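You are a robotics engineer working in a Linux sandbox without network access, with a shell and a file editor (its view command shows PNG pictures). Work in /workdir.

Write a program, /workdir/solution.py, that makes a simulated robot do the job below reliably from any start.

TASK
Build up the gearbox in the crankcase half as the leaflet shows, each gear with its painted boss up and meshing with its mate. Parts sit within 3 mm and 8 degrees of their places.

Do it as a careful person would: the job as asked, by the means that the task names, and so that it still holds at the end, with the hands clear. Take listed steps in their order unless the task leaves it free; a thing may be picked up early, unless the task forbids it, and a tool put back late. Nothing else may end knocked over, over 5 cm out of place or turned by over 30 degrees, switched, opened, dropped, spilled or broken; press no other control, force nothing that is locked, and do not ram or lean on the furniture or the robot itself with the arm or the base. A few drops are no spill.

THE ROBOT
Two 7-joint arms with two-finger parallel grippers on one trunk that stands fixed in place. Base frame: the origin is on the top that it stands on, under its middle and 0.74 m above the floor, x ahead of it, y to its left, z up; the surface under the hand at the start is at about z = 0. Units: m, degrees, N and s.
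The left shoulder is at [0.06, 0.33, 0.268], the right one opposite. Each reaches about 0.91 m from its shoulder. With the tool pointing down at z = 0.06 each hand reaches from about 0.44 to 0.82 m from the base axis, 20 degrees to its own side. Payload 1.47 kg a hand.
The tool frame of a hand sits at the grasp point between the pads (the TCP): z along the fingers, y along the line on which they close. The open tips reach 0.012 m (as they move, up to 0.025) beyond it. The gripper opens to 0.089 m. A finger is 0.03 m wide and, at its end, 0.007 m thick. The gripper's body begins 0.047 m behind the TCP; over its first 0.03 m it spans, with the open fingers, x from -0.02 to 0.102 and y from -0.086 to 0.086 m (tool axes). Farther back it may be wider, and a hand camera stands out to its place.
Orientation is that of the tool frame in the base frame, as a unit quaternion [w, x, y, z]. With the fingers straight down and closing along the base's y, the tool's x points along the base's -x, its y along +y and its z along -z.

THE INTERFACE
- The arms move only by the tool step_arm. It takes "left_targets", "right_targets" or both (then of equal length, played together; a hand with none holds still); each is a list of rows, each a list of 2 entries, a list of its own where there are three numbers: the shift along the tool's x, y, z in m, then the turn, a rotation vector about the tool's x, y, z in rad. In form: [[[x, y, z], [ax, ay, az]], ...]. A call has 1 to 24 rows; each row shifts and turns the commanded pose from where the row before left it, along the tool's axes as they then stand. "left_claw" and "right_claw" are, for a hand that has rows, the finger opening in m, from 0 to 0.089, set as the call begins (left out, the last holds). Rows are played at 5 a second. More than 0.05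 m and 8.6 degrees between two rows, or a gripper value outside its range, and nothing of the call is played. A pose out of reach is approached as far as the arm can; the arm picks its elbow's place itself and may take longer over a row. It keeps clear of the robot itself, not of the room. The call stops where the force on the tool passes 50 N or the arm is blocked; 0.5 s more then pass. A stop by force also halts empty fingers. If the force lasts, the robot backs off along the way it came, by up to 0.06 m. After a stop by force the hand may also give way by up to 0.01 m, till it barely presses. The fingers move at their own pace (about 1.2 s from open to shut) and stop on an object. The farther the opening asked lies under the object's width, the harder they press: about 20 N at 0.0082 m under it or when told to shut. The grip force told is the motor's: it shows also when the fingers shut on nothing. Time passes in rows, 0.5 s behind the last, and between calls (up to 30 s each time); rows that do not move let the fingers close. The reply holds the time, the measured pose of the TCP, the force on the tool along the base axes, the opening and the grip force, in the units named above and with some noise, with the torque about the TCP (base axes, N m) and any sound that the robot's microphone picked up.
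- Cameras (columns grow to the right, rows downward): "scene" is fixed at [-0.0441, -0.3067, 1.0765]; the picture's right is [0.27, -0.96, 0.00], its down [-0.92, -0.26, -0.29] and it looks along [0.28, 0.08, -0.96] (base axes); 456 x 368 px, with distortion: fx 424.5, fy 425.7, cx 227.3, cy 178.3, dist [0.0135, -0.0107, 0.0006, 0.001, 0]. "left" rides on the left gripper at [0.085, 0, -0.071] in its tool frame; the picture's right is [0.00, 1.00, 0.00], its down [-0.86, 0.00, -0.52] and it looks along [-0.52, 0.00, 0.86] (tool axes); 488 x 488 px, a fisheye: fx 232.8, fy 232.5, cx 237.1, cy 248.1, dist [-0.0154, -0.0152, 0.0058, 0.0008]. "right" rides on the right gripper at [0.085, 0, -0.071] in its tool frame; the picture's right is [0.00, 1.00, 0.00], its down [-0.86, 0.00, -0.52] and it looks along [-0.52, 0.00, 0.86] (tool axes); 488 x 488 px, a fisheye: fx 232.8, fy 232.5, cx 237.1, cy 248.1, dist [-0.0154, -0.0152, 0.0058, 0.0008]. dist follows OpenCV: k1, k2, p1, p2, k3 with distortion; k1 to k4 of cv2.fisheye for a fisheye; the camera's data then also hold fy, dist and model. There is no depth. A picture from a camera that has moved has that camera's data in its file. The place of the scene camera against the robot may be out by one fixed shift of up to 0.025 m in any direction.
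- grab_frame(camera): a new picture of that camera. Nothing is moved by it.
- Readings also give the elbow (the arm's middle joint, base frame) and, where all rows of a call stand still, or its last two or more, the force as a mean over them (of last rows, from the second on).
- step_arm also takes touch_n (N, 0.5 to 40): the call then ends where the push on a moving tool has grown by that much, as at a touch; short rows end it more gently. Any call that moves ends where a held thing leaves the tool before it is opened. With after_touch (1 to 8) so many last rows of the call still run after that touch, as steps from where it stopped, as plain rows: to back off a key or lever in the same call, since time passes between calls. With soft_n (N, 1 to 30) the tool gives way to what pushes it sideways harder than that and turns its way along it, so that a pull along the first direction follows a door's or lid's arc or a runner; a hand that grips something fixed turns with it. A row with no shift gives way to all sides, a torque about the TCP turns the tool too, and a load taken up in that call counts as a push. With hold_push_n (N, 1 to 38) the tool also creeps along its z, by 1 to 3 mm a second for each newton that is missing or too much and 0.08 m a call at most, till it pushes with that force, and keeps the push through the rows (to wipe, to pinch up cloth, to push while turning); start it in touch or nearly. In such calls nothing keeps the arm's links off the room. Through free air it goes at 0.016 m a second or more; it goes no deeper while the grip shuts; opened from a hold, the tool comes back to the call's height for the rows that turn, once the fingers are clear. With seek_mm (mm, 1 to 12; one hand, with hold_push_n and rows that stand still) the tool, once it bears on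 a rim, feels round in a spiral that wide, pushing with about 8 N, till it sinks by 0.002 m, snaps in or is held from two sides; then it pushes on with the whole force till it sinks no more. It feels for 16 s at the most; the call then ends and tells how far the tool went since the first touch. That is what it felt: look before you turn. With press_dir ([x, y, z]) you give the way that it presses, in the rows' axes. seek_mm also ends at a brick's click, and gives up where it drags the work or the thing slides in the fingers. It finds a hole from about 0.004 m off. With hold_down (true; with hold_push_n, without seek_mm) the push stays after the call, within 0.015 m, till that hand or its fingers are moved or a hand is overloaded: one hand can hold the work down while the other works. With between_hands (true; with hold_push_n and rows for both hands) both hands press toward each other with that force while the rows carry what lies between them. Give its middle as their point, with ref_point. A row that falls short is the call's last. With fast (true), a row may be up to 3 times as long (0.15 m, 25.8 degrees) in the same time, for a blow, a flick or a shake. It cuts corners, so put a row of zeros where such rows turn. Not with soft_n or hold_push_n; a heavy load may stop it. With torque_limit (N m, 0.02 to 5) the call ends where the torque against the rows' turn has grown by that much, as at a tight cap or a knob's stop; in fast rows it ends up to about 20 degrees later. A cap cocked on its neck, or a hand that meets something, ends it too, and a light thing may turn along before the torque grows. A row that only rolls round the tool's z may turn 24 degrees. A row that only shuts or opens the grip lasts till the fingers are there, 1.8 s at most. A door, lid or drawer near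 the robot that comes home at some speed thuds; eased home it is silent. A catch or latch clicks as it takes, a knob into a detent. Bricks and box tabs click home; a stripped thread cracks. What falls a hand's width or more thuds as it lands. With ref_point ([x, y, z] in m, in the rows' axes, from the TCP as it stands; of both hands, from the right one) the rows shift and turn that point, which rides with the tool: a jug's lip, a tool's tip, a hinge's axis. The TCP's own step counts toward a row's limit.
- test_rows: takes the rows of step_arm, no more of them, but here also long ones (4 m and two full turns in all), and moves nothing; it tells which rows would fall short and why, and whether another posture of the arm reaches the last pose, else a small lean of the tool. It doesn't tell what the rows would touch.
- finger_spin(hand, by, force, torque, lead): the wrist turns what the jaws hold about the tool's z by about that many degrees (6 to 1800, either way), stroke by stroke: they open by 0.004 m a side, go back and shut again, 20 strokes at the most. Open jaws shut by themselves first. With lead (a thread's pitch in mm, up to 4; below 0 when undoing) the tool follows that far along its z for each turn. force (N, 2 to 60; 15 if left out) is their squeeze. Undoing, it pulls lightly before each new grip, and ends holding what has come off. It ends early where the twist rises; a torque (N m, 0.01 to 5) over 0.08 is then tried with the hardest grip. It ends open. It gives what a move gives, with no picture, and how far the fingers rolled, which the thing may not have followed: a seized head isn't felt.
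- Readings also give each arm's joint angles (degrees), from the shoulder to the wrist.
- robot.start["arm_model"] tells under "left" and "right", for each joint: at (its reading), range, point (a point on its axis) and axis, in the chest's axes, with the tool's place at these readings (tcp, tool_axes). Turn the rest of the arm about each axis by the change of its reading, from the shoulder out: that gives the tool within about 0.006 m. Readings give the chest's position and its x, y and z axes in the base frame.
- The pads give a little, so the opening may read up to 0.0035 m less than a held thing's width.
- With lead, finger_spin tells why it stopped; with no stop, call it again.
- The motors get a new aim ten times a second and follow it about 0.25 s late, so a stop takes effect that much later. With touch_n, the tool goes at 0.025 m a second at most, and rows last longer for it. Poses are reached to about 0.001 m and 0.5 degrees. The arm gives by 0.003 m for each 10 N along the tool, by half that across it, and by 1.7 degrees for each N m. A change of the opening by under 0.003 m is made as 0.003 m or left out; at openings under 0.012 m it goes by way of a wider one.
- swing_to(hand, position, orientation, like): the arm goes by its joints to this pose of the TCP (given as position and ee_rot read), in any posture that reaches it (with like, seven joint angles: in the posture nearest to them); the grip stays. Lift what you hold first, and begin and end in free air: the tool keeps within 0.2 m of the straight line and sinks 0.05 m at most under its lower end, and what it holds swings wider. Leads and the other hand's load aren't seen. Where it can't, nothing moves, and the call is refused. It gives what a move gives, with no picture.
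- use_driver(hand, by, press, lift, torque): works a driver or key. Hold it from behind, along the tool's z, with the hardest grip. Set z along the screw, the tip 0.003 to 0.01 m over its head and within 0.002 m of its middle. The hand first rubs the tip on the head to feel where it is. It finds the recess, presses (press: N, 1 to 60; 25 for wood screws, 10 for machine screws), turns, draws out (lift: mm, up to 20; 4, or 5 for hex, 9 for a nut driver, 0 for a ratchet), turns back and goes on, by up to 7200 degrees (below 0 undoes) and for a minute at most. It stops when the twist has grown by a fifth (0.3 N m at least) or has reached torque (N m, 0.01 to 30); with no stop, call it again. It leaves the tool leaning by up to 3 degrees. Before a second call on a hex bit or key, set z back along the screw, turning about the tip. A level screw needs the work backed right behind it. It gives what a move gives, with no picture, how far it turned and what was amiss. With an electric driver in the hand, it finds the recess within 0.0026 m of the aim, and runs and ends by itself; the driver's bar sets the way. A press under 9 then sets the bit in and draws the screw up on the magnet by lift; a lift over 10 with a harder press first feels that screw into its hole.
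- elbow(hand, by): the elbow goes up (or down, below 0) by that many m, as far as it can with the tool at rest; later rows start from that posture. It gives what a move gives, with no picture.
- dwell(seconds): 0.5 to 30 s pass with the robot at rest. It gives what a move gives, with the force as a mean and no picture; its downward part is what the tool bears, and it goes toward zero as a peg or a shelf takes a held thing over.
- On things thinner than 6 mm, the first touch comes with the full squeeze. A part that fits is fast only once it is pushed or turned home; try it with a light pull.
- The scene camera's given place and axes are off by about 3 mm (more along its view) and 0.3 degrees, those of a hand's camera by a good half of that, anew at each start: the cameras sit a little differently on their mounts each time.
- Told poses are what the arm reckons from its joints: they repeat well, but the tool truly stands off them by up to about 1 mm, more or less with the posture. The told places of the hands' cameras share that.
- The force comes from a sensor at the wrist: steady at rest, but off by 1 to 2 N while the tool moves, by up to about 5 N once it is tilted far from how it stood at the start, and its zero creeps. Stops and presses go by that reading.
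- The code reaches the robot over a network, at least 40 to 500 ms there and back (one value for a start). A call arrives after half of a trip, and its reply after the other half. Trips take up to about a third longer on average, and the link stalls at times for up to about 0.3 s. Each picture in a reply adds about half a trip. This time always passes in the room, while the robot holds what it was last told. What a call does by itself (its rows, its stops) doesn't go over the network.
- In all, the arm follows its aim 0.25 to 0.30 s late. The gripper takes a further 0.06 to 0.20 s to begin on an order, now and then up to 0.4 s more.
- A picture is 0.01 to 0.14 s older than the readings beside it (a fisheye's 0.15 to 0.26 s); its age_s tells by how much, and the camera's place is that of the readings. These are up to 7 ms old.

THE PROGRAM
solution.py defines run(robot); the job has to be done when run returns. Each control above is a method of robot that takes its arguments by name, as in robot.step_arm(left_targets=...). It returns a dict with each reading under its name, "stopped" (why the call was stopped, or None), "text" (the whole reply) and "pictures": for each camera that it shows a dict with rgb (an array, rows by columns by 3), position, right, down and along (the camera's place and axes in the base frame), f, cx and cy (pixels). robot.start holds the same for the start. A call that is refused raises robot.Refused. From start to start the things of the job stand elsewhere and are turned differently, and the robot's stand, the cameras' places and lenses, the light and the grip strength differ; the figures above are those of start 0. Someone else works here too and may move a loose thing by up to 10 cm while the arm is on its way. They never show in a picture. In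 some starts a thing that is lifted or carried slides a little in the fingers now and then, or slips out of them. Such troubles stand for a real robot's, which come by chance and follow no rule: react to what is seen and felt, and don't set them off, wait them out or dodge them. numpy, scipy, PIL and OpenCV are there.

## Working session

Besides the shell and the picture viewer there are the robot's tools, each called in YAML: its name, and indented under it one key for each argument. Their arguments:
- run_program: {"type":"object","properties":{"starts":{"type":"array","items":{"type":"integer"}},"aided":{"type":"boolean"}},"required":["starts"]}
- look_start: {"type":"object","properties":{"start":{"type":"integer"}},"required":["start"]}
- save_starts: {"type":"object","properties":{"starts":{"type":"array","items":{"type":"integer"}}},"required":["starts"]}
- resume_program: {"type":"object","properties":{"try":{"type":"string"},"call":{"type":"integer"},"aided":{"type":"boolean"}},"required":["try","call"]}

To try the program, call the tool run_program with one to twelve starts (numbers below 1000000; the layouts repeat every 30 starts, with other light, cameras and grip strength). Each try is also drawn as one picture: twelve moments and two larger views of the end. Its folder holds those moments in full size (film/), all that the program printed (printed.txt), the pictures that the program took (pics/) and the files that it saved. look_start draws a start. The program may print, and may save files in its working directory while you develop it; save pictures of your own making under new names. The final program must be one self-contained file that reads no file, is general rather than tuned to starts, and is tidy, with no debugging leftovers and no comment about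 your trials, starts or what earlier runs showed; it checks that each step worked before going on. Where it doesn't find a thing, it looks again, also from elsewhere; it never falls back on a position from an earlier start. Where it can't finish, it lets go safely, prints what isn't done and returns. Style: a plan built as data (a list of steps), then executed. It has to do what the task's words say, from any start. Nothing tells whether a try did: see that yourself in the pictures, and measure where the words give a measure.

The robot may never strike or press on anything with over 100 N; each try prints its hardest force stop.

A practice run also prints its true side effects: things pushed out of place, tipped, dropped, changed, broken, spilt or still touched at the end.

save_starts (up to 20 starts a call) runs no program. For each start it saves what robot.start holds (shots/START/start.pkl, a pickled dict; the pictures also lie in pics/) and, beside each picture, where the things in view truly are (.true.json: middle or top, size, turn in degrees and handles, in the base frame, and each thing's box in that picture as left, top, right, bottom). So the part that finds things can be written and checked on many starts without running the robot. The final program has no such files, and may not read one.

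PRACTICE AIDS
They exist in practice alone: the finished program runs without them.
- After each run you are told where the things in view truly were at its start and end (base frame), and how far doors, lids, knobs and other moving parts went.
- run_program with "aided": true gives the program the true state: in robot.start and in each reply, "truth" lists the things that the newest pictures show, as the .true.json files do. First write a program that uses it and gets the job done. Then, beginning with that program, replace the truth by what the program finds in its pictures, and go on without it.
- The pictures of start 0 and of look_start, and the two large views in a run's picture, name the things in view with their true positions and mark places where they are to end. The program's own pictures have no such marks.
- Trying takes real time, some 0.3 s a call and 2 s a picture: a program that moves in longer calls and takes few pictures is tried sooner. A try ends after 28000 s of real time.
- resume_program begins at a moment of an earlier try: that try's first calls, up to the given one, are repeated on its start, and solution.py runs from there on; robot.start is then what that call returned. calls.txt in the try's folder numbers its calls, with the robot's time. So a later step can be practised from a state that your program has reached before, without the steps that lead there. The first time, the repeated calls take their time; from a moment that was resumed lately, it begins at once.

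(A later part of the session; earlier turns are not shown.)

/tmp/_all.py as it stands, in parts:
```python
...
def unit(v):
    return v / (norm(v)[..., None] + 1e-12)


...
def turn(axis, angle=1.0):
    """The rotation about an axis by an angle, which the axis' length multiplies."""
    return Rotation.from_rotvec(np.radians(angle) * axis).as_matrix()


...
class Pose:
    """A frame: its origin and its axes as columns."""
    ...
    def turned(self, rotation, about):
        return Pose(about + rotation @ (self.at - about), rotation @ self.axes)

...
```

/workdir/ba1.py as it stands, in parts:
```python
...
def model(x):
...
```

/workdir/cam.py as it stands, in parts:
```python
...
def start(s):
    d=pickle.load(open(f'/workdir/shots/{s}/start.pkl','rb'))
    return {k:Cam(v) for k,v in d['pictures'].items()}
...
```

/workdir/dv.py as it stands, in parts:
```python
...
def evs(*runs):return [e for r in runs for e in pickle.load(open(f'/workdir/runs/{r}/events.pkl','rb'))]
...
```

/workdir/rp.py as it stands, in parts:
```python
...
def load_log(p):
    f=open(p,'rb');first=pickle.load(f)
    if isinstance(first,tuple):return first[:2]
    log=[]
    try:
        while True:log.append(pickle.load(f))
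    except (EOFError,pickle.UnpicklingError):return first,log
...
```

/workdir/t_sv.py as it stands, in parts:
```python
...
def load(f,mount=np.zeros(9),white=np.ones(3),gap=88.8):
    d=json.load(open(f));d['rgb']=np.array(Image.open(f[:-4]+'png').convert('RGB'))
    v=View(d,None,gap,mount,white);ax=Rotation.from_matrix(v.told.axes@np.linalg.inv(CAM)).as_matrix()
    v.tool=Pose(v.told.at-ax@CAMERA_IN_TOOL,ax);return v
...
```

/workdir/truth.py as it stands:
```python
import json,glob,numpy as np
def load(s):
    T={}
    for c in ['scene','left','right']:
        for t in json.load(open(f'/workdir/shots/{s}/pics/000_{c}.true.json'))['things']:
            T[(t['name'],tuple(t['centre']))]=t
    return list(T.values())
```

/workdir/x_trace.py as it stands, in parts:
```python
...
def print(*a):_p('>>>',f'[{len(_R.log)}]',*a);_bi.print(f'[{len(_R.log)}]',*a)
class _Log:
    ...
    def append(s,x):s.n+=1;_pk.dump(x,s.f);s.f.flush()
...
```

```bash
cd /workdir && cat src/75_choice.py src/80_job.py; cat x_trace.py; cat build.sh; cat ed.py
```

```text
# ---------------------------------------------------------------- choosing the next carry

class Choice:
    """The ways to bring a part nearer to its seat, as things lie now. Each gives the carries under a bound of cost."""

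    def __init__(self, bench, home):
        self.bench, self.home = bench, home
        self.takes = cache(self.takes)

    def best(self, parts):
        """The first carry in reach, by the plainest way."""
        ways = [(way, bound) for bound in (AWKWARD, TOO_AWKWARD) for way in (self.onward, self.aside, self.relayed)]
        for way, bound in ways + [(self.fetched, 1.5 * TOO_AWKWARD), (self.cleared, TOO_AWKWARD)]:
            if carry := self.first_in_reach([carry for part in parts for carry in way(part, bound)]):
                return carry
        return None

    def first_in_reach(self, carries):
        return next(filter(self.bench.can_reach, by_cost(carries)[:12]), None)

    def takes(self, part, *but, berth=2.0):
        """The plain ways to take a part. There are none while another one lies over it."""
        bench = self.bench
        room = headroom(part, [other for other in bench.loose() if other not in (part, *but)])
        if room < -1:
            return []
        takes = takings(part, part.pose, grips_of(part.shape), bench.arms, bench.solids(part, *but, berth=berth))
        return [replace(take, cost=take.cost + GRAZING * (room < 3.5)) for take in takes]

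    def neighbours(self, part):
        return [other for other in self.bench.loose() if other is not part and norm(other.middle - part.middle) < 120]

    def direct(self, part, bound, *but):
        """Straight to the seat."""
        return aimed(self.takes(part, *but), [self.home], self.bench.solids(part, *but), bound)

    def put_by(self, part, takes, attitudes, bound):
        """To a free place, in the first of some attitudes that will do."""
        for axes in attitudes if takes else ():
            if found := aimed(takes, self.bench.free_places(part, axes), self.bench.solids(part), bound):
                return found
        return []

    def shifted(self, part, bound):
        return self.put_by(part, self.takes(part), [np.eye(3), part.pose.axes], bound)

    def onward(self, part, bound):
        """Straight to the seat; or a neighbour that is in the way goes to a free place first, if that pays."""
        found = self.direct(part, bound)
        worth = min([bound] + [carry.cost - DETOUR for carry in found])
        for other in self.neighbours(part) if worth > 0 else ():
            for after in self.direct(part, worth, other)[:1]:
                found += [replace(carry, cost=after.cost + DETOUR + carry.cost / 2) for carry in self.shifted(other, bound)]
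        return found

    def aside(self, part, bound):
        """Upright to a free place, for a better grip."""
        return self.put_by(part, self.takes(part), [np.eye(3)], bound)

    def relayed(self, part, bound):
        """Out to the other hand, which turns it over."""
        found = []
        for arm in self.bench.arms if part.pose.axis[2] < 0.6 and not part.shape.reversible else ():
            takes = [take for take in self.takes(part) if take.arm is arm]
            for give in aimed(takes, HANDOVERS[arm.side], self.bench.solids(part), bound)[:10]:
                if takers := self.takers(give, give.place, give.target, 2):
                    found.append(replace(give, cost=give.cost + by_cost(takers)[0].cost))
        return found

    def takers(self, give, tool, pose, count=None):
        solids = self.bench.solids(give.part) + [hand_solid(tool, give.grip.opening)]
        return takings(give.part, pose, grips_of(give.part.shape)[:count], [give.arm.other], solids)

    def taken_over(self, give):
        """The other hand's carry for a part that is held out to it: to the seat, or else aside."""
        part, takes = give.part, self.takers(give, give.arm.tool, give.pose)
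        return (self.first_in_reach(aimed(takes, [self.home], self.bench.solids(part), TOO_AWKWARD))
                or self.first_in_reach(self.put_by(part, takes, [np.eye(3)], TOO_AWKWARD)))

    def fetched(self, part, bound):
        """Out into the open, by any grip that finds room: set down flat if that allows it, else as the part lies."""
        bench, solids = self.bench, self.bench.solids(part)
        takes = self.takes(part, berth=0) + takings(part, part.pose, improvised_grips(part, solids), bench.arms, solids)
        height = WOODEN_BLOCKS[0][-1] + 6 - part.shape.lowest(part.pose.axes)
        as_it_lies = [at_height(Pose(place.at, part.pose.axes), height) for place in bench.free_places(part, part.pose.axes)]
        return self.put_by(part, takes, [np.eye(3), part.pose.axes], bound) or aimed(takes, as_it_lies, solids, bound)

    def cleared(self, part, bound):
        """Any neighbour to a free place."""
        return [carry for other in self.neighbours(part) for carry in self.shifted(other, bound)]


# ---------------------------------------------------------------- fitting the parts

ATTEMPTS = 16
TAMPING_GAP = 20
MOST_SLIDE = 40
MADE_OUT = 0.4


class Fitter:
    """Carries out the plan's steps."""

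    def __init__(self, bench):
        self.bench = bench

    def fit(self, step):
        """Fits one part, with fresh attempts after setbacks. Tells whether it sits."""
        self.bench.doubted.clear()
        for _ in range(ATTEMPTS):
            try:
                self.let_go()
                if part := self.recover(step) or self.advance(step):
                    self.confirm(step, part)
                    return True
            except Setback as setback:
                print(f"{step}: {setback}")
        return False

    def recover(self, step):
        """Looks for the parts that are sought, ever more widely. Gives the step's part if that is at its seat."""
        bench, home = self.bench, step.home(self.bench.case)
        lost = [part for part in bench.parts if not part.pose and part.lost_at is not None]
        for part in lost:
            if part.shape is step.shape and norm((part.lost_at - home.at)[:2]) < 40:
                rise, score = bench.look_at_seat(step, part)
                if score > SEATED + 0.06 + 0.01 * rise:
                    part.find(home.shifted(rise * UP), score)
                    part.sought = False
                    return part
        for part in lost:
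            spot, part.lost_at = part.lost_at, None
            if part.sought:
                bench.search_round(spot)
        if any(part.sought for part in lost) or not bench.loose(step.shape):
            bench.search_changes()
        if all(part.sought and part.refuted for part in bench.loose(step.shape)):
            bench.search_all()
        for part in bench.loose():
            part.sought = False
        return None

    def advance(self, step):
        """Makes one carry toward a step's end. Gives the part if it has been put in its seat."""
        home = step.handed_in(self.bench.case)
        carry = self.choose(step.shape, home)
        TRACE("carry", carry, carry.target is home)
        try:
            self.pick(carry)
            if carry.target.at[2] > IN_THE_AIR:
                carry = self.hand_over(carry, home)
            if carry.target is not home:
                return self.set_down(carry)
            self.insert(step, carry)
        except Setback as setback:
            carry.part.mishaps[carry.arm, carry.grip] += setback.blame
            raise
        return carry.part

    def choose(self, shape, home):
        """The next carry for one of the parts of a shape."""
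        bench = self.bench
        parts = [part for part in bench.loose(shape) if norm((part.middle - home.at)[:2]) < 15] or bench.loose(shape)
        if carry := Choice(bench, home).best(parts):
            return carry
        for part in parts:
            part.refute()
        raise Setback("no grip on it is in reach" if parts else "it is nowhere to be seen")

    def hand_over(self, give, home):
        """Holds the part out, and lets the other hand take it. Gives that hand's carry."""
        bench, giver, part = self.bench, give.arm, give.part
        bench.travel(giver, give.placing(give.target))
        views, part.pose = [giver.look()], give.pose
        for _ in range(3):
            if not self.see_held(give, *views):
                raise Setback("it cannot be made out in the fingers")
            if len(views) > 1 and between(give.pose.axis, part.pose.axis) < 7:
                break
            part.pose = give.pose
            if not (take := Choice(bench, home).taken_over(give)):
                raise Setback("the other hand cannot take it over")
            bench.travel(take.arm, take.pick.shifted(-80 * take.pick.axis), take.grip.opening)
            views.append(take.arm.look())
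            give.check()
        TRACE("carry", take, take.target is home)
        pick, part.pose = moved_with(take.pick, part.pose, give.pose, not part.shape.round), give.pose
        self.grip(take, pick)
        self.release(give)
        giver.move(giver.tool.shifted(-70 * giver.tool.axis))
        take.check()
        return take

    def pick(self, carry):
        """Looks at the part from two sides, grips it and lifts it."""
        bench, part, arm, shape, grip = self.bench, carry.part, carry.arm, carry.part.shape, carry.grip
        side = lean_and_side(carry.pick.axes)[1] - 80 * np.sign(arm.twist(carry.pick))
        overview = bench.view_from(arm, vec(*part.middle[:2], max(LOOK_HEIGHT - 40, part.solid.high[2] + 110)), side)
        if not bench.review([overview], part.middle):
            raise Setback("something is not where it was", 0)
        bench.travel(arm, stood_off(carry.pick, part, grip.width), grip.opening)
        close_up = arm.look()
        pose, score = either_way(shape, carry.source, [overview, close_up], bench.solids(part))
        close = Sight(shape, pose, close_up, bench.solids(part))
        TRACE("inspect", part, pose, score, rate([close], [pose])[0])
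        if score < part.bar or close.share > 0.5 and rate([close], [pose])[0] < part.bar - 0.1:
            part.refute()
            raise Setback("it is not where it was", 0.2)
        part.pose = pose
        pick = moved_with(carry.pick, carry.source, pose, not shape.round)
        if norm(pose.at - carry.source.at) > 6 or between(pick.axis, carry.pick.axis) > 7:
            raise Setback("it lies otherwise than it seemed", 0.2)
        self.grip(carry, pick)
        stopped = arm.move(arm.tool.shifted(25 * UP), 5, touch_n=10)
        carry.check()
        if stopped:
            arm.move(pick, 3, touch_n=4)
            self.release(carry)
            raise Setback("it is caught on something")

    def grip(self, carry, pick):
        """Goes down over the part by feel, and shuts the fingers on it."""
        part, arm, grip = carry.part, carry.arm, carry.grip
        above = stood_off(pick, part, grip.width)
        arm.move(above.shifted(14 * pick.axis))
        arm.move(pick.shifted(grip.sink * pick.axis), 1.5 if grip.sink else 4, touch_n=4)
        if (pick.at - arm.tool.at) @ pick.axis > 2.5:
            arm.move(above, 10)
            raise Setback("the fingers met something")
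        arm.set_fingers(grip.width - grip.squeeze)
        TRACE("closed", arm, pick)
        if not arm.pinches(grip.width):
            arm.set_fingers(max(arm.gap + grip.play, grip.opening))
            arm.move(above, 10)
            part.refute()
            raise Setback("the fingers did not close on it")
        carry.grasp(part.pose)

    def see_held(self, carry, *views):
        """Measures how the part lies in the fingers, as it may have slid or swung. Tells whether it is made out.

        A short part that hangs level in a good grip hardly swings before it has borne on something.
        """
        shape, tool = carry.part.shape, carry.arm.tool
        solids = self.bench.solids(carry.part)

        def sights_at(pose):
            return [Sight(shape, pose, view, solids + [hand_solid(tool, carry.arm.gap)] * (view is not views[0])) for view in views]

        expected, pinch = tool * carry.held, tool(carry.pinch)
        steady = shape.height <= 20 and carry.grip.cost < 2 and carry.source.axis[2] * expected.axis[2] > 0.99 and not carry.borne
        downs = [tool.axes @ unit(-UP @ pose.axes * (1, 0, 1)) for pose in (tool, carry.pick)]
        slips = list(itertools.product(downs, range(-3, int(min(shape.height + 8, MOST_SLIDE))), (0, -1, 1)))
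        poses, odds = [], []
        for angle in 0, -5, 5, -11, 11, -18, 18, -26, 26, -35, 35, -45, 45:
            swung = expected.turned(turn(tool.axes[:, 1], angle), pinch)
            poses += [swung.shifted(slide * down + aside * np.cross(tool.axes[:, 1], down)) for down, slide, aside in slips]
            odds += [0.002 * abs(slide) + 0.03 * abs(aside) + (0.08 if steady else 0.01) * np.sqrt(abs(angle))
                     for _, slide, aside in slips]
        pose = poses[(rate(sights_at(expected), poses) - odds).argmax()]
        sights = sights_at(pose)
        pose, _ = fit_pose(sights, pose, (1, 0.3, 1, 0.5, 0.7 if steady else 2, 0.1), axes=tool.axes)
        score = max(sight.rate(pose.at[None], pose.axes[None])[0] for sight in sights)
        TRACE("held", views[0], carry, pose, score)
        if score > MADE_OUT:
            carry.held = tool.inverse() * pose
        return score > MADE_OUT

    def see_mouth(self, step, carry, view):
        """The part's pose at home and where it enters its seat, as a view from close by shows them."""
        bench = self.bench
        home = step.home(bench.case_in(view, carry.arm))
        mouth = at_height(home, step.mouth)
        for shaft in bench.parts:
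            if shaft.shape is step.shaft:
                solids = bench.solids(shaft, carry.part) + [Part(step.shape, carry.pose).solid]
                pose, _ = fit_pose([Sight(shaft.shape, shaft.pose, view, solids)], shaft.pose, (1, 1, 0.01, 1, 1, 0.01))
                mouth = Pose(vec(*pose.along(shaft.shape.height)[:2], step.mouth), home.axes)
        TRACE("mouth", home.at - step.home(bench.case).at, mouth.at - at_height(home, step.mouth).at)
        return home, mouth

    def insert(self, step, carry):
        """Brings the part over its seat, aims by sight, lowers it by feel and lets go of it."""
        bench, arm, hover = self.bench, carry.arm, 20 if step.shaft else 30
        for _ in range(4):
            over = carry.placing(at_height(carry.target, step.mouth + hover))
            toward_camera = unit((over(CAMERA_IN_TOOL) - carry.target.at) * (1, 1, 0))
            bench.travel(arm, over.shifted(-30 * toward_camera) if step.shaft else over)
            view = arm.look()
            if not self.see_held(carry, view):
                raise Setback("it cannot be made out in the fingers")
            place, solids = carry.placing(carry.target), bench.solids(carry.part)
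            if between(place.axis, over.axis) > 8 or gaps_along(solids, hand_points(carry.grip.opening), [place]).min() < -1.5:
                if not carry.divert([carry.target], solids):
                    raise Setback("it has shifted too far in the fingers")
                continue
            home, mouth = self.see_mouth(step, carry, view)
            arm.move(at_height(carry.placing(mouth), max(arm.tool.at[2], carry.placing(mouth).at[2] + 14)))
            if self.lower(step, carry, mouth, home):
                carry.part.pose = home
                return self.release(carry)
            arm.move(arm.tool.shifted((step.mouth + hover - carry.pose.at[2]) * UP), 5, touch_n=15)
            carry.check()
        raise Setback("it does not go in")

    def lower(self, step, carry, mouth, home):
        """Lowers the part till it bears; feels for the hole on a rim, and turns a gear till its teeth mesh."""
        arm, depth, carry.borne = carry.arm, step.mouth - step.foot, True

        def left():
            carry.check()
            return carry.pose.at[2] - step.foot

        if not arm.move(carry.placing(mouth.shifted(6 * UP)), 5, touch_n=4):
            way = straight(arm.tool, carry.placing(mouth.shifted(-min(6, depth) * UP)), 4)
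            way += straight(way[-1], carry.placing(home.shifted(-2 * UP)), 5)
            arm.play(arm.rows(way), touch_n=3)
        TRACE("down", carry, left())
        if left() > depth - 3:
            arm.press(3)
        if left() > depth - min(3, depth / 4):
            arm.press(5, seek_mm=3)
            TRACE("seek", carry, left())
        if 10 < left() < depth - 2:
            arm.move(arm.tool.shifted(-(left() + 2) * UP), 5, touch_n=6)
            TRACE("on", carry, left())
        for sense in (1, -1, -1, 1) if step.shaft and step.shape.teeth else ():
            if 3 < left() < depth - 10:
                arm.press(3, [arm.tool.turned(turn(UP, sense * angle), carry.pose.at) for angle in range(2, 25, 2)])
                TRACE("twist", carry, left())
        if step.tamped:
            return left() < depth + 4
        arm.press(step.push)
        TRACE("push", carry, left())
        if 2 < left() < 0.6 * depth:
            self.see_held(carry, arm.look())
        return left() < 0.6 * depth

    def release(self, carry):
        """Opens the fingers and draws them off the part."""
        arm = carry.arm
        arm.set_fingers(carry.grip.opening)
        arm.carry = None
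        arm.move(stood_off(arm.tool, carry.part, carry.grip.width), 10)

    def tamp(self, step):
        """Pushes a part home with the finger tips, after rubbing it round if it stands proud."""
        bench, top = self.bench, step.home(self.bench.case).along(step.shape.height + tip_reach(TAMPING_GAP))
        arm = min(bench.arms, key=lambda arm: norm(arm.tool.at - top))
        home = upright_tool(top, lean_and_side(arm.tool.axes)[1])
        bench.travel(arm, home.shifted(16 * UP), TAMPING_GAP)
        arm.move(home.shifted(-2 * UP), 3, touch_n=3)
        TRACE("tamp", arm.tool.at - top)
        if arm.tool.at[2] > top[2] + 1.5:
            arm.press(4, [arm.tool.shifted(2 * np.sin(np.radians(angle / 4)) * heading(angle)) for angle in range(30, 721, 30)])
        arm.press(step.push)
        TRACE("tamp", arm.tool.at - top)
        arm.move(home.shifted(30 * UP))

    def confirm(self, step, part):
        """Checks by sight that the part sits at home."""
        if step.tamped:
            self.tamp(step)
        rise, score = self.bench.look_at_seat(step, part)
        if score < SEATED + 0.01 * max(rise - 4, 0):
            part.lose(part.middle)
            raise Setback("it is not to be seen at its seat")
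        part.seated = rise < 4
        part.pose = step.home(self.bench.case).shifted(0 if part.seated else rise * UP)
        part.expect(score)
        if not part.seated:
            raise Setback(f"it stands {rise} mm proud")

    def set_down(self, carry):
        """Puts the part down at its target, by feel."""
        arm = carry.arm
        self.bench.travel(arm, carry.placing(carry.target.shifted(30 * UP)))
        self.see_held(carry, arm.look())
        arm.move(at_height(carry.placing(carry.target), max(arm.tool.at[2], carry.placing(carry.target).at[2] + 14)))
        if not arm.move(carry.placing(carry.target.shifted(5 * UP)), 5, touch_n=4):
            arm.move(carry.placing(carry.target.shifted(-4 * UP)), 1.5, touch_n=2)
        carry.check()
        carry.part.pose = carry.target
        self.release(carry)

    def let_go(self):
        """Puts aside what a hand still holds after a setback: upright if it can, else as it lay."""
        for carry in [arm.carry for arm in self.bench.arms if arm.carry]:
            carry.check()
            carry.part.pose, solids = carry.pose, self.bench.solids(carry.part)
            if not any(carry.divert(self.bench.free_places(carry.part, axes), solids) for axes in (np.eye(3), carry.source.axes)):
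                carry.target, carry.place = carry.source, carry.pick
            self.set_down(carry)

    def finish(self):
        """Leaves the hands empty and clear of the work."""
        for _ in range(3):
            try:
                self.let_go()
                for arm in self.bench.arms:
                    self.bench.travel(arm, arm.rest)
                return
            except Setback as setback:
                print(setback)


def stood_off(tool, part, opening):
    """The tool drawn back along itself till the finger tips are well clear of a part."""
    return tool.shifted((tool.local(part.pose(part.shape.skin))[:, 2].min() - tip_reach(opening) - 22) * tool.axis)


def run(robot):
    bench = Bench(robot)
    fitter, undone = Fitter(bench), list(PLAN)
    try:
        bench.survey()
        while undone and fitter.fit(undone[0]):
            undone.pop(0)
    except Setback as setback:
        print(setback)
    fitter.finish()
    print("Not done: " + ", ".join(map(str, undone)) if undone else "The gearbox is built up.")


# ======== dev tracing
import pickle as _pk, time as _tm, builtins as _bi
np.set_printoptions(precision=2,suppress=True,linewidth=200)
_NAMES={s.shape:s.name.split("'s ")[-1].replace('far ','').replace('near ','') for s in PLAN}
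_OUT=[];_EV=[]
def _p(*a):_OUT.append(' '.join(map(str,a)))
def print(*a):_p('>>>',f'[{len(_R.log)}]',*a);_bi.print(f'[{len(_R.log)}]',*a)
class _Log:
    def __init__(s,r):
        s.n=0;s.f=open('log.pkl' if type(r).__name__!='Replay' else '/dev/null','wb');_pk.dump(r.start,s.f)
    def append(s,x):s.n+=1;_pk.dump(x,s.f);s.f.flush()
    def __len__(s):return s.n
class _Rec:
    def __init__(s,r):s.r=r;s.start=r.start;s.Refused=r.Refused;s.log=_Log(r);s.t=0;s.truth=None
    def __getattr__(s,n):
        f=getattr(s.r,n)
        def g(**k):
            try:r=f(**k)
            except s.Refused as e:s.log.append((n,k,str(e)));_p('    REFUSED',n,str(e)[:200]);raise
            s.t=r.get('time_s',s.t)
            if n=='grab_frame':s.truth=r.get('truth')
            s.log.append((n,k,{a:b for a,b in r.items() if a!='truth' or n=='grab_frame'}))
            if r.get('stopped') and 'as much as was asked' not in r['stopped']:_p('    !',len(s.log),r['stopped'][:110])
            if n=='test_rows' and 'short' in r['text']:_p('    test:',r['text'][:200])
            snd=[l for l in r.get('text','').split('\n') if 'sound' in l or 'heard' in l or 'microphone' in l]
            if snd:_p('    snd',len(s.log),snd[0][:100])
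            return r
        return g
def _true(shape,near):
    key=_NAMES[shape].split();c=[t for t in (_R.truth or []) if all(k in t['name'] for k in key)]
    if not c:return ''
    t=min(c,key=lambda t:norm(1000*vec(*t['centre'])-near));return f"true d{(near-1000*vec(*t['centre'])).round(1)} t{t['tilt']}"
_P=lambda p:None if p is None else (p.at.copy(),p.axes.copy())
def _ev(tag,part,**k):
    b=_F.bench
    _EV.append(dict(k=len(_R.log),tag=tag,i=b.parts.index(part),name=_NAMES[part.shape],case=_P(b.case),parts=[(_P(p.pose),p.seated) for p in b.parts],mounts={a.side:(a.mount.copy(),a.white.copy()) for a in b.arms},**k))
def TRACE(tag,*a):
    h=f'  [{len(_R.log)}] {tag}'
    if tag=='carry':
        c=a[0];g=c.grip;_p(f"== {h} t{_R.t:.0f} {_NAMES[c.part.shape]} {'seat' if a[1] else 'ASIDE '+str((c.target.at-_F.bench.case.at).round())+f' t{between(c.target.axis,UP):.0f}'} {c.arm.side} cost {c.cost:.1f} grip w{g.width:.0f},{g.height:.1f},{g.tilt},{g.short:.1f},{g.roll} at {(c.part.middle-_F.bench.case.at).round()} lean {between(c.pick.axis,-UP):.0f} tilt {between(c.source.axis,UP):.0f} twist {c.arm.twist(c.pick):.0f}>{c.arm.twist(c.place):.0f}")
    elif tag=='offers':pass
    elif tag=='review':
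        if a[1]<.5:_p(h,_NAMES[a[0].shape],f'{a[1]:.2f}/{a[0].score:.2f}');_ev(tag,a[0])
    elif tag=='inspect':p,q,sc,cs=a;m=q.along(p.shape.height/2);_p(h,(m-p.middle).round(1),f'tilt {between(q.axis,UP):.1f} score {sc:.2f} {cs:.2f} was {p.score:.2f}',_true(p.shape,m));_ev(tag,p,pose=_P(q))
    elif tag=='closed':_p(h,f"gap {a[0].gap:.1f} force {a[0].read('finger_force')} off {a[1].local(a[0].tool.at).round(1)}")
    elif tag=='held':
        v,c,q,sc=a;sh=c.part.shape;a0=c.held;a1=v.tool.inverse()*q
        _p(h,(a1.along(sh.height/2)-a0.along(sh.height/2)).round(1),f'tilt {between(a0.axis,a1.axis):.1f} sc {sc:.2f}',_true(sh,q.along(sh.height/2)));_ev(tag,c.part,held=_P(a0),pose=_P(q),pick=_P(c.pick),grip={**vars(c.grip),'frame':_P(c.grip.frame)})
    elif tag in('down','seek','on','twist','push'):c=a[0];_p(h,f'left {a[1]:.1f} F',c.arm.read('contact_force'),'xy',(c.pose.at[:2]-c.target.at[:2]).round(1))
    elif tag=='seat':
        v,st,p,r,m,sh=a;k=m.argmax();home=st.home(_F.bench.case)
        _p(h,f'rise {r[k]} sc {m[k]:.2f} at0 {m[:7].max():.2f} share {sh:.2f}',_true(st.shape,home.along(st.shape.height/2)));_ev(tag,p,step=PLAN.index(st))
    else:_p(h,*[np.round(x,2) if isinstance(x,(float,np.ndarray)) else x for x in a])
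_run=run;_Fi=Fitter.__init__
def _init(s,b):
    global _F;_F=s;_Fi(s,b)
Fitter.__init__=_init
_loc=Bench.locate
def _locate(s,h,v,*a):
    was=[p for p in s.parts if not p.pose];r=_loc(s,h,v,*a)
    _p(f'  [{len(_R.log)}] locate','; '.join(f"{_NAMES[p.shape]} {p.score:.2f}"+(f" {p.middle.round()} t{between(p.pose.axis,UP):.0f} {_true(p.shape,p.middle)}" if len(was)<5 else '') if p.pose else 'MISSING '+_NAMES[p.shape] for p in was if len(was)<5 or p.score<.6))
    if was:_ev('locate',was[0],was=[s.parts.index(p) for p in was],views=len(v))
    return r
Bench.locate=_locate
_sa=Bench.search_all
def _search_all(s):
    _search_all.n+=1
    if _search_all.n>4:raise StopIteration
    _sa(s)
Bench.search_all=_search_all
def run(robot):
    global _R;_R=_Rec(robot);t=_tm.process_time()
    _search_all.n=0
    try:_run(_R)
    except StopIteration:print('dev stop')
    finally:
        open('trace.txt','w').write('\n'.join(_OUT)+'\n')
        _pk.dump(_EV,open('events.pkl','wb'))
_sc=Bench.search_changes
def _search_case(s):
    was=[p for p in s.parts if p.sought];k0=len(_R.log)
    if was:_ev('case',was[0],was=[s.parts.index(p) for p in was],k1=k0)
    _sc(s)
    _p(f'  [{len(_R.log)}] changes','; '.join(f"{_NAMES[p.shape]} {p.score:.2f} {(p.middle-s.case.at).round()} t{between(p.pose.axis,UP):.0f} {_true(p.shape,p.middle)}" if p.pose else 'MISSING '+_NAMES[p.shape]+' '+_true(p.shape,s.case.at) for p in was))
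Bench.search_changes=_search_case
#!/bin/bash
cd /workdir
if [ $# -gt 0 ]; then cat src/*.py "$@" > solution.py; else cat src/*.py | grep -v '^ *TRACE(' > solution.py; fi
python -m py_compile solution.py
def sub(f,a,b,n=1):
    s=open('/workdir/src/'+f).read();assert s.count(a)>=1,(f,a);assert n==0 or s.count(a)==n,(f,a,s.count(a));open('/workdir/src/'+f,'w').write(s.replace(a,b))
def span(f,a,b,new):
    s=open('/workdir/src/'+f).read();i=s.index(a);j=s.index(b,i+1) if b else len(s);open('/workdir/src/'+f,'w').write(s[:i]+new+s[j:])
```

```bash
cd /workdir && cat t_plan.py; cat dv.py; cat tr.sh; ls runs | tail -30; cat src/25_case.py | head -70
```

```text
from t_loc import *
LOC=pickle.load(open('loc.pkl','rb'))
def laid(s):
    import os
    f=f'/tmp/foot{s}.pkl'
    if not os.path.exists(f):
        b,V,H=bench(s);built=[x for x in b.body+fixed_solids(b.case) if not x.plain]
        pickle.dump((b.case.at,[x for x in H.footprints() if gaps_to(built,x.mean(0)[None,None]+5*UP).min()>5]),open(f,'wb'))
    at,fp=pickle.load(open(f,'rb'));b=Bench(Fake(s));b.case=c=Pose(at);b.room=b.body+fixed_solids(c)+[large_thing(c,x) for x in fp];b.make_way=lambda a:None
    b.parts=[Part(SH[n],Pose(*p) if p else Pose(c.at+[121,174.3,17.2],swing(UP,unit(vec(.76,.05,.65))))) for n,p in LOC[s]];return b
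def work(s):
    t0=time.time();b=laid(s);c=b.case
    F=Fitter(b);o=[];arms=''
    for st in PLAN:
        for k in range(4):
            home=st.handed_in(c);keep=b.loose(st.shape)
            try:cy=F.choose(st.shape,home)
            except Setback as e:o.append(f'FAIL {st.name}');p=keep[0];p.pose=st.home(c);p.seated=True;break
            arms+=cy.arm.side[0];seat=cy.target is home;g=cy.grip
            if not seat or cy.cost>6 or g.tilt:o.append(f"{st.name}{'' if seat else ' ASIDE '+NM[cy.part.shape]+str((cy.target.at-c.at).round()[:2])} {cy.arm.side[0]} {cy.cost:.1f} g{g.height},{g.tilt},{g.roll}")
            cy.part.pose=st.home(c) if seat else cy.target;cy.part.seated=seat
            if seat:break
        else:o.append('LOOP')
    return f'{s} {time.time()-t0:.0f}s {arms} '+'; '.join(o)
if __name__=='__main__':
    from multiprocessing import Pool
    for r in Pool(2).map(work,list(map(int,sys.argv[1:])) or range(30),1):print(r)
"dev helpers on top of the production sources"
import glob,pickle,sys,json,time
import numpy as np
np.set_printoptions(precision=2,suppress=True,linewidth=200)
_src=''.join(open(f).read()+'\n' for f in sorted(glob.glob('/workdir/src/*.py')))
open('/tmp/_all.py','w').write(_src)
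LAST={}
def TRACE(tag,*a):LAST[tag]=a
exec(compile(_src,'/tmp/_all.py','exec'))
from cam import sheet
from rp import load_log
import truth as _t
def survey_data(s):
    f=sorted(glob.glob(f'/workdir/runs/01[0-3]_start{s}/survey.pkl'))[-1]
    d=pickle.load(open(f,'rb'));V=[]
    for e in d['log']:
        v=View(e['pic'],Pose(*e['tool']),e['gap'],np.zeros(9),np.ones(3));v.side=e['side'];v.tag=e['tag'];v.truth=e['truth'];V.append(v)
    return V,d['case']
def topview(v,x0,x1,y0,y1,z,px):
    X,Y=np.meshgrid(np.arange(x1,x0,-px),np.arange(y1,y0,-px),indexing='ij')
    uv=v.project(np.stack([X,Y,0*X+z],-1)).astype(np.float32)
    return np.clip(cv2.remap(getattr(v,'rgb',v.smooth),uv[...,0],uv[...,1],cv2.INTER_CUBIC),0,255).astype(np.uint8)
_cal=pickle.load(open('/workdir/cal.pkl','rb'))
def _mounted(v,m,w=1):
    o=replace(v,mount=np.array(m),white=v.white*w)
    for k in('side','tag','truth','k'):
        if hasattr(v,k):setattr(o,k,getattr(v,k))
    return o
View.mounted=_mounted
View.rgb=property(lambda v:np.float32(v.picture['rgb'])[...,:3]/np.float32(v.white))
def survey(s):
    V,c=survey_data(s);out=[v.mounted(_cal[s][v.side][2]) for v in V]
    wb={side:white_of(Pose(c.astype(float)),[v for v in out if v.side==side and v.tag<3]) for side in('left','right')}
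    return [v.mounted(v.mount,wb[v.side]) for v in out],Pose(c.astype(float))
def truths(V):
    T={}
    for v in V:
        tt=v.truth['things'] if isinstance(v.truth,dict) else v.truth
        for t in tt: T[t['name'],tuple(t['centre'])]=t
    return list(T.values())
def crop(v,at,half,size=240,up=None):
    "virtual pinhole view toward a point"
    d=unit(at-v.pose.at);r=unit(np.cross(d,UP if up is None else up));dn=np.cross(d,r)
    a=np.linspace(-half,half,size);P=at+a[None,:,None]*r+a[:,None,None]*dn
    uv=v.project(P).astype(np.float32)
    im=np.clip(cv2.remap(getattr(v,'rgb',v.smooth),uv[...,0],uv[...,1],cv2.INTER_CUBIC),0,255).astype(np.uint8)
    def to(Q):
        q=Q-v.pose.at;q=v.pose.at+q*(norm(at-v.pose.at)/(q@d))[:,None]-at
        return np.stack([q@r,q@dn],1)/half*(size-1)/2+(size-1)/2
    return im,to
def dots(im,uv,col=(255,0,0)):
    for p in uv:
        if abs(p).max()<5000: cv2.circle(im,(int(p[0]*16),int(p[1]*16)),10,col,-1,cv2.LINE_AA,4)
    return im
def runsnaps(run):
    out=[]
    for f in sorted(glob.glob(f'/workdir/runs/{run}/snap*.pkl')):
        d=pickle.load(open(f,'rb'));out.append((f.split('/')[-1],d))
    return out
def old_views(run,mounts={'left':[2.01,-.21,.08,.251,-.041,-.156],'right':[-1.54,-.06,-.26,-.013,.203,-.066]}):
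    out=[]
    for n,d in runsnaps(run):
        side=n.split('_')[2];st=d['state'];w,x,y,z=st[side+'_ee_rot']
        v=View(d['pic'],Pose(1000*np.array(st[side+'_position']),Rotation.from_quat([x,y,z,w]).as_matrix()),1000*st[side+'_finger_gap'])
        v=v.mounted(np.concatenate([mounts[side],(v.tool(CAMERA_IN_TOOL)-v.told.at)*[1,1,0]]));v.truth=d['truth'];v.side=side;out.append(v)
    return out
SH={'shaft bearing':BEARING,'main shaft':MAIN_SHAFT,'lay shaft':LAY_SHAFT,'thrust washer':WASHER,'shift drum':DRUM,'kick start spindle':SPINDLE,'oil strainer':STRAINER}
SH.update({s.name.replace(' ',' marked ',1):s.shape for s in PLAN if 'gear' in s.name})
def runlog_old(run):
    out=[]
    for e in pickle.load(open(f'/workdir/runs/{run}/log.pkl','rb')):
        v=View(e['pic'],Pose(*e['tool']),e['gap']).mounted(e['mount']);v.tag=e['tag'];v.side=e['side'];v.truth=e.get('truth');out.append(v)
    return out
def true_pose(t):
    c=1000*np.array(t['centre'])
    return Pose(vec(c[0],c[1],1000*t['foot_top_z'][0]),turn(UP,t['yaw']))
def sideview(v,pose,h,half=20,px=.25):
    a=pose.axis;s=unit(np.cross(a,v.pose.at-pose.along(h/2)))
    Z,S=np.meshgrid(np.arange(-8,h+8,px),np.arange(-half,half,px));P=pose.at+Z[...,None]*a+S[...,None]*s
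    uv=v.project(P).astype(np.float32);im=np.clip(cv2.remap(getattr(v,'rgb',v.smooth),uv[...,0],uv[...,1],cv2.INTER_CUBIC)*1.4,0,255).astype(np.uint8)
    for z in range(0,int(h)+6,5):
        c=int((z+8)/px);cv2.line(im,(c,0),(c,6),(0,255,0))
        if z%10==0:cv2.putText(im,str(z),(c-6,18),0,.35,(0,255,0))
    for r in range(-15,16,5):cv2.line(im,(0,int((r+half)/px)),(6,int((r+half)/px)),(0,255,0))
    return im
def overlay(s,p,half,size=370,gain=1.4):
    im,to=crop(s.view,p.along(s.shape.height/2),half,size);im=np.clip(im*gain,0,255).astype(np.uint8);f=s.facing(p)
    dots(im,to(f(s.edges.points)),(0,255,0))
    mk=(s.view.tints(s.view.cells(s.view.project(f(s.spots))))*TINT_SUPPORT[s.tints]).sum(-1)
    for q,m,t,w in zip(to(f(s.spots)),mk,s.tints,s.shares):
        if m<.5 and w:cv2.circle(im,tuple(q.astype(int).tolist()),3,(255,0,255) if t==5 else (255,0,0) if t==0 else (255,255,0),1)
    cv2.putText(im,'%.2f %.2f'%(s.rate(p.at[None],p.axes[None])[0],s.share),(5,size-8),0,.6,(255,255,255));return im
NM={}
for _s in PLAN:NM[_s.shape]=_s.name.split("'s ")[-1].replace('far ','').replace('near ','')
BYNAME={n:s for s,n in NM.items()}
def ev_view(d):
    w,x,y,z=d['rot'];v=View(d['pic'],Pose(1000*np.array(d['pos']),Rotation.from_quat([x,y,z,w]).as_matrix()),1000*d['gap'],d['mount'],d['white'])
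    v.truth=d['truth'];v.side=d['side'];return v
def evs(*runs):return [e for r in runs for e in pickle.load(open(f'/workdir/runs/{r}/events.pkl','rb'))]
def ev_true(e,near):
    key=e['name'].split();c=[t for t in (e['views'][-1]['truth'] or []) if all(k in t['name'] for k in key)]
    return min(c,key=lambda t:norm(1000*vec(*t['centre'])-near)) if c else None
_LOGS={}
def runlog(run):
    if run not in _LOGS:_LOGS[run]=load_log(f'/workdir/runs/{run}/log.pkl')
    return _LOGS[run]
def run_views(run,a=0,upto=10**9,mounts=None):
    "the views of a run between two call numbers, with the final mounts"
    start,log=runlog(run);E=evs(run);M=mounts or E[-1]['mounts'];out=[];st=start
    for k,(n,kw,r) in enumerate(log[:upto]):
        if n=='grab_frame':
            if k+1<a:continue
            s=kw['camera']
            v=ev_view(dict(pic=r['pictures'][s],truth=r.get('truth'),pos=st[s+'_position'],rot=st[s+'_ee_rot'],gap=st[s+'_finger_gap'],mount=M[s][0],white=M[s][1],side=s));v.k=k+1;out.append(v)
        elif 'left_position' in r:st=r
    return out
class FakeRobot:
    class Refused(Exception):pass
    def __init__(s,start):s.start=start
    def test_rows(s,**k):return {}
def ev_bench(run,e,large=False):
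    b=Bench(FakeRobot(runlog(run)[0]));b.case=Pose(*e['case']);b.room=b.body+fixed_solids(b.case);b.make_way=lambda a:None
    b.parts=[Part(s.shape,p and Pose(*p),.7,.5,False,seated=z) for s,(p,z) in zip(PLAN,e['parts'])]
    for a in b.arms:a.mount,a.white=e['mounts'][a.side]
    if large:
        k=[x for x in evs(run) if x['tag']=='locate'][0]['k'];H=b.hull(run_views(run,0,k));built=[x for x in b.room if not x.plain]
        b.room+=[large_thing(b.case,f) for f in H.footprints() if gaps_to(built,f.mean(0)[None,None]+5*UP).min()>5]
    return b
def calls(run,a,b):
    start,log=runlog(run)
    for k in range(a,b+1):
        n,kw,r=log[k-1];s=next((x for x in('left','right') if x+'_targets' in kw),None)
        if isinstance(r,str):print(k,n,'REFUSED',r[:200])
        elif n!='step_arm':print(k,n,r.get('text','')[:260] if n=='test_rows' else '')
        else:
            rows=np.array(kw[s+'_targets']);w,x,y,z=r[s+'_ee_rot'];ax=Rotation.from_quat([x,y,z,w]).as_matrix();l,sd=lean_and_side(ax)
            print(k,s[0],len(rows),f"t{r['time_s']:.0f}",(1000*vec(*r[s+'_position'])).round(1),f'lean {norm(l):.0f} side {sd:.0f}','F',vec(*r[s+'_contact_force']),'M',vec(*r[s+'_moment']),f"gap {1000*r[s+'_finger_gap']:.1f}",'J',vec(*r[s+'_joint angles']).round().astype(int),{a:b for a,b in kw.items() if 'targets' not in a and 'dir' not in a} or '',(r['stopped'] or '')[:60],*[l[:200] for l in r["text"].split("\n") if "joints allow" not in l and not l.startswith(("left_","right_","time_s","chest","stopped"))])
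#!/bin/bash
# tr.sh run from to
awk -v a=$2 -v b=$3 '{if(match($0,/\[[0-9]+\]/)){k=substr($0,RSTART+1,RLENGTH-2)+0} if(k>=a&&k<=b)print}' /workdir/runs/$1/trace.txt | grep -vE "${4:-\] (mouth|push|tamp)}" | sed 's/  */ /g' | cut -c1-190
034_start144
034_start145
034_start146
034_start147
034_start148
034_start149
034_start150
034_start151
034_start152
034_start153
034_start154
034_start155
035_start156
035_start157
035_start158
035_start159
035_start160
035_start161
035_start162
035_start163
035_start164
035_start165
035_start166
035_start167
036_start157
037_start157
038_start157
039_start157
040_start157
041_start157


# ---------------------------------------------------------------- the crankcase half
# Its frame stands on the bench's surface under the main shaft's seat; the lay shaft's seat lies toward -y.

MAIN_SEAT, LAY_SEAT = vec(0, 0, 56), vec(0, -42, 56)
DRUM_BOSS, KICK_BOSS = vec(60, -18.2, 56), vec(-12, -100.2, 56)
NEAR_LUG, FAR_LUG = vec(-74.4, -108.5, 58), vec(74.2, 87.6, 58)
SLOT = vec(-56, -7, 50)
CRANK_BOSS = vec(-4, 76, 48)
BOLT_LUGS = [vec(x, y, 58) for x, y in ((91.5, 27.35), (93.5, -66.6), (36.5, -129.1), (-58.1, -121.7),
                                        (-85.5, -3.5), (-64.5, 109.4), (11.6, 132.3))]
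RIM = np.array([(100, -22), (98, -50), (91, -72), (62, -106), (30, -131), (0, -136), (-30, -133), (-58, -120),
                (-73, -90), (-80, -50), (-83, 0), (-81, 60), (-75, 90), (-62, 110), (-30, 124), (10, 130), (38, 126),
                (56, 113), (66, 88), (68, 62), (75, 42), (89, 26), (97, 5)], float)
RIM_TOP, WALL, CASE_FLOOR, RIB_TOP = 58, 6, 36, 44
RIBS = np.array([((19, -58, 0), (67, -92, 0)), ((-24, -59, 0), (-73, -72, 0)), ((30, 77, 0), (62, 75, 0)),
                 ((-40, 79, 0), (-72, 76, 0)), ((-1, 25, 0), (-4, 42, 0)), ((-8, -114, 0), (-2, -132, 0))], float)
CASE_POSTS = ([(MAIN_SEAT, 25), (LAY_SEAT, 25), (DRUM_BOSS, 14), (KICK_BOSS, 14), (CRANK_BOSS, 34),
               (NEAR_LUG, 10.6), (FAR_LUG, 10.6)] + [(lug, 7) for lug in BOLT_LUGS])

# As (x, x, y, y, top): the board that the case is fixed on, with the shafts' rack, the washers' rail and the holders
# of the strainer and of the dowels; then the case's stand, the web between its seats and the strainer's pocket.
WOODEN_BLOCKS = [(-180.5, 129, -412, 387, 12), (74, 110.5, 162.5, 363, 35), (-75, -67, 165, 280, 20),
                 (-136, -114, -256, -198, 22), (-138, -114, -367, -287, 20)]
CASE_BLOCKS = [(-75, 75, -134, 111, 20), (-25, 25, -42, 0, 56), (-63, -49, -34, 20, 50)]


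RIM_MAP = np.float32([outline_distance(row, RIM) for row in np.dstack(np.meshgrid(range(-250, 250), range(-250, 250)))])


def rim_distance(points):
    return sample(RIM_MAP, np.clip(points[..., :2] + 250, 0, 499))


def tub_distance(points):
    flat = np.stack([rim_distance(points), points[..., 2]], -1)
    return np.minimum(box_distance(flat, vec(-WALL, 0), vec(0, RIM_TOP)),
                      box_distance(flat, vec(-999, 0), vec(0, CASE_FLOOR)))


def rectangle(centre, half_x, half_y):
    return centre + np.array([(1, 1, 0), (-1, 1, 0), (-1, -1, 0), (1, -1, 0)]) * (half_x, half_y, 0)


def case_edges():
    """The edges of the machined faces, which are brighter than what lies round them."""
    pieces = [arc(MAIN_SEAT, 25, 1, 0, 180), arc(LAY_SEAT, 25, 1, 180, 360),
              line(LAY_SEAT + 25 * EAST, MAIN_SEAT + 25 * EAST, 1),
              line(MAIN_SEAT - 25 * EAST, LAY_SEAT - 25 * EAST, 1),
              polygon(rectangle(SLOT, 7.1, 27.1), 1), polygon(rectangle(SLOT, 2.7, 22.3), -1),
              arc(CRANK_BOSS, 34, 1)]
    for seat in MAIN_SEAT, LAY_SEAT:
        pieces += [arc(seat, 17.7, -1), arc(seat - 6 * UP, 7.5, -1)]
    for boss, bore in (DRUM_BOSS, 6.4), (KICK_BOSS, 7.4):
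        pieces += [arc(boss, 14, 1), arc(boss, bore, -1)]
    for lug, radius, bore in [(NEAR_LUG, 10.6, 5.3), (FAR_LUG, 10.6, 5.3)] + [(lug, 7, 2.4) for lug in BOLT_LUGS]:
        outward = azimuth(lug * (2, 1, 0))
        pieces += [arc(lug, radius, 1, outward - 80, outward + 80), arc(lug, bore, -1)]
    return joined(pieces)


CASE_EDGES = case_edges()


def spot_case(views):
    """Tries the case's edges at every place and turn in front of the robot, on level copies of the pictures."""
    pitch, half = 2.0, 75
    grid = np.stack(np.meshgrid(np.arange(0, 700, pitch), np.arange(-650, 650, pitch), [57.0], indexing="ij"), -1)[:, :, 0]
    slope = 0
```

```bash
cd /workdir && export OMP_NUM_THREADS=1 OPENBLAS_NUM_THREADS=1; ls runs/*/log.pkl | cut -d/ -f2 | tr '\n' ' '; echo; cat > _a.py <<'E'
import pickle,numpy as np,glob
np.set_printoptions(precision=4,suppress=True,linewidth=200)
s=pickle.load(open(glob.glob('shots/*/start.pkl')[0],'rb'))
for side in('left','right'):
    m=s['arm_model'][side]
    for k,v in m.items():print(side,k,np.array(v).round(4).tolist() if not isinstance(v,str) else v)
print({k:v for k,v in s.items() if k not in('arm_model','pictures','text')})
E
python _a.py; cat rp.py; ls runs/041_start157 runs/035_start157; tail -20 runs/035_start157/printed.txt
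```

```text
014_start24 015_start24 017_start13 017_start15 017_start2 017_start24 021_start17 021_start2 022_start21 022_start22 022_start29 022_start4 022_start7 022_start9 023_start17 023_start5 024_start17 024_start5 025_start0 025_start1 025_start2 025_start3 025_start4 025_start7 025_start8 025_start9 027_start0 027_start10 027_start11 027_start12 027_start13 027_start14 027_start15 027_start16 027_start18 027_start29 027_start6 027_start7 028_start10 028_start12 028_start16 028_start19 028_start20 028_start23 028_start24 028_start25 028_start26 028_start27 028_start28 028_start5 029_start30 029_start31 029_start32 029_start33 029_start34 029_start35 029_start36 029_start37 029_start38 029_start39 029_start40 029_start41 030_start42 030_start43 030_start44 030_start45 030_start47 030_start48 030_start51 030_start52 030_start59 030_start62 030_start69 030_start81 033_start121 033_start123 033_start129 033_start137 033_start138 033_start139 033_start140 
left at [32.16, -8.08, 8.47, 112.16, 1.21, 75.79, -139.75]
left range [[-175.0, 175.0], [-116.0, 118.0], [-175.0, 175.0], [-3.0, 181.0], [-175.0, 175.0], [-95.0, 178.0], [-175.0, 175.0]]
left point [[0.06, 0.33, 0.0], [0.06, 0.33, 0.0], [0.0251, 0.3519, 0.2901], [0.0646, 0.318, 0.2974], [0.3314, 0.09, 0.2887], [0.3314, 0.09, 0.2887], [0.3895, 0.0408, 0.1918]]
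left axis [[0.0, 0.0, -1.0], [0.5323, 0.8466, 0.0], [0.119, -0.0748, -0.9901], [0.6499, 0.7598, 0.0207], [-0.7401, 0.6264, 0.2447], [0.6461, 0.7633, 0.0001], [-0.0006, 0.0004, 1.0]]
import pickle,sys,os,runpy
def load_log(p):
    f=open(p,'rb');first=pickle.load(f)
    if isinstance(first,tuple):return first[:2]
    log=[]
    try:
        while True:log.append(pickle.load(f))
    except (EOFError,pickle.UnpicklingError):return first,log
class Replay:
    class Refused(Exception):pass
    def __init__(s,run):s.f=open('log.pkl','rb');s.start=pickle.load(s.f);s.k=0
    def __getattr__(s,n):
        def g(**k):
            m,kw,r=pickle.load(s.f);s.k+=1
            if m!=n:raise SystemExit(f'diverged at {s.k}: {n} vs {m}')
            if isinstance(r,str):raise s.Refused(r)
            return r
        return g
if __name__=='__main__':
    os.chdir('/workdir/runs/'+sys.argv[1]);runpy.run_path('/workdir/solution.py')['run'](Replay(sys.argv[1]))
runs/035_start157:
calls.txt
film
film.png
pics
printed.txt
solution.py

runs/041_start157:
calls.txt
film
film.png
printed.txt
solution.py
near dowel (picture 10): something is not where it was
near dowel (picture 10): it has shifted too far in the fingers
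near dowel (picture 10): it lies otherwise than it seemed
near dowel (picture 10): it lies otherwise than it seemed
near dowel (picture 10): it does not go in
near dowel (picture 10): it has shifted too far in the fingers
near dowel (picture 10): the left arm falls short
near dowel (picture 10): the right arm was stopped: stopped in row 21 (left hand): the arm was blocked (hand on the other arm); the commanded pose is now the measured one
near dowel (picture 10): no grip on it is in reach
near dowel (picture 10): the left arm was stopped: stopped in row 1 (left hand): the arm was blocked (forearm on the other arm); the commanded pose is now the measured one
near dowel (picture 10): the left arm was stopped: stopped in row 1 (left hand): the arm was blocked (forearm on the other arm); the commanded pose is now the measured one
near dowel (picture 10): the left arm was stopped: stopped in row 1 (left hand): the arm was blocked (forearm on the other arm); the commanded pose is now the measured one
near dowel (picture 10): the left arm was stopped: stopped in row 1 (left hand): the arm was blocked (forearm on the other arm); the commanded pose is now the measured one
near dowel (picture 10): the left arm was stopped: stopped in row 1 (left hand): the arm was blocked (forearm on the other arm); the commanded pose is now the measured one
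near dowel (picture 10): the left arm was stopped: stopped in row 1 (left hand): the arm was blocked (forearm on the other arm); the commanded pose is now the measured one
the left arm was stopped: stopped in row 1 (left hand): the arm was blocked (forearm on the other arm); the commanded pose is now the measured one
the left arm was stopped: stopped in row 1 (left hand): the arm was blocked (forearm on the other arm); the commanded pose is now the measured one
the left arm was stopped: stopped in row 1 (left hand): the arm was blocked (forearm on the other arm); the commanded pose is now the measured one
Not done: near dowel (picture 10), oil strainer (picture 10)Traceback (most recent call last):
  File "/workdir/_a.py", line 6, in <module>
    for k,v in m.items():print(side,k,np.array(v).round(4).tolist() if not isinstance(v,str) else v)
                                      ~~~~~~~~~~~~~~~~~^^^
numpy._core._exceptions._UFuncOutputCastingError: Cannot cast ufunc 'multiply' output from dtype('float64') to dtype('bool') with casting rule 'same_kind'
```

```bash
cd /workdir && export OMP_NUM_THREADS=1 OPENBLAS_NUM_THREADS=1; cat > skel.py <<'E'
from dv import *
def frames(model,q):
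    out=[];P=Pose(np.zeros(3))
    for a0,a,p,ax in zip(model['at'],q,model['point'],model['axis']):
        out.append(P);P=P*Pose(np.zeros(3)).turned(turn(unit(np.array(ax)),a-a0),1000*np.array(p))
    return out,P
def joints(start,side,q):
    m=start['arm_model'][side];F,E=frames(m,q);c=1000*np.array(start['chest position'])
    P=np.array([f(1000*np.array(p)) for f,p in zip(F,m['point'])])+c;A=np.array([f.axes@np.array(a) for f,a in zip(F,m['axis'])])
    return P,A
E
cat > _a.py <<'E'
from skel import *
import os
out={}
for f in sorted(glob.glob('runs/0[23]*/log.pkl')):
    run=f.split('/')[1]
    if run<'025':continue
    start,log=load_log(f);R=[]
    for k,(n,kw,r) in enumerate(log):
        if isinstance(r,dict) and 'left_joint angles' in r:
            R.append((k+1,n,{a:b for a,b in r.items() if a.startswith(('left','right')) or a=='stopped'}))
    out[run]=({a:b for a,b in start.items() if a not in('pictures','truth')},R,evs(run)[-1]['case'])
pickle.dump(out,open('joints.pkl','wb'))
print(len(out))
print({k:v for k,v in start['arm_model']['left'].items() if k not in('at','range','point','axis')})
E
time python _a.py
```

```text
63
{'slides': [False, False, False, False, False, False, False], 'tcp': [0.4615, 0.0336, 0.0008], 'tool_axes': [[-1.0, 0.0005, -0.0005], [0.0005, 1.0, -0.0003], [0.0005, -0.0003, -1.0]]}
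real	0m10.150s
user	0m6.955s
sys	0m2.508s
```

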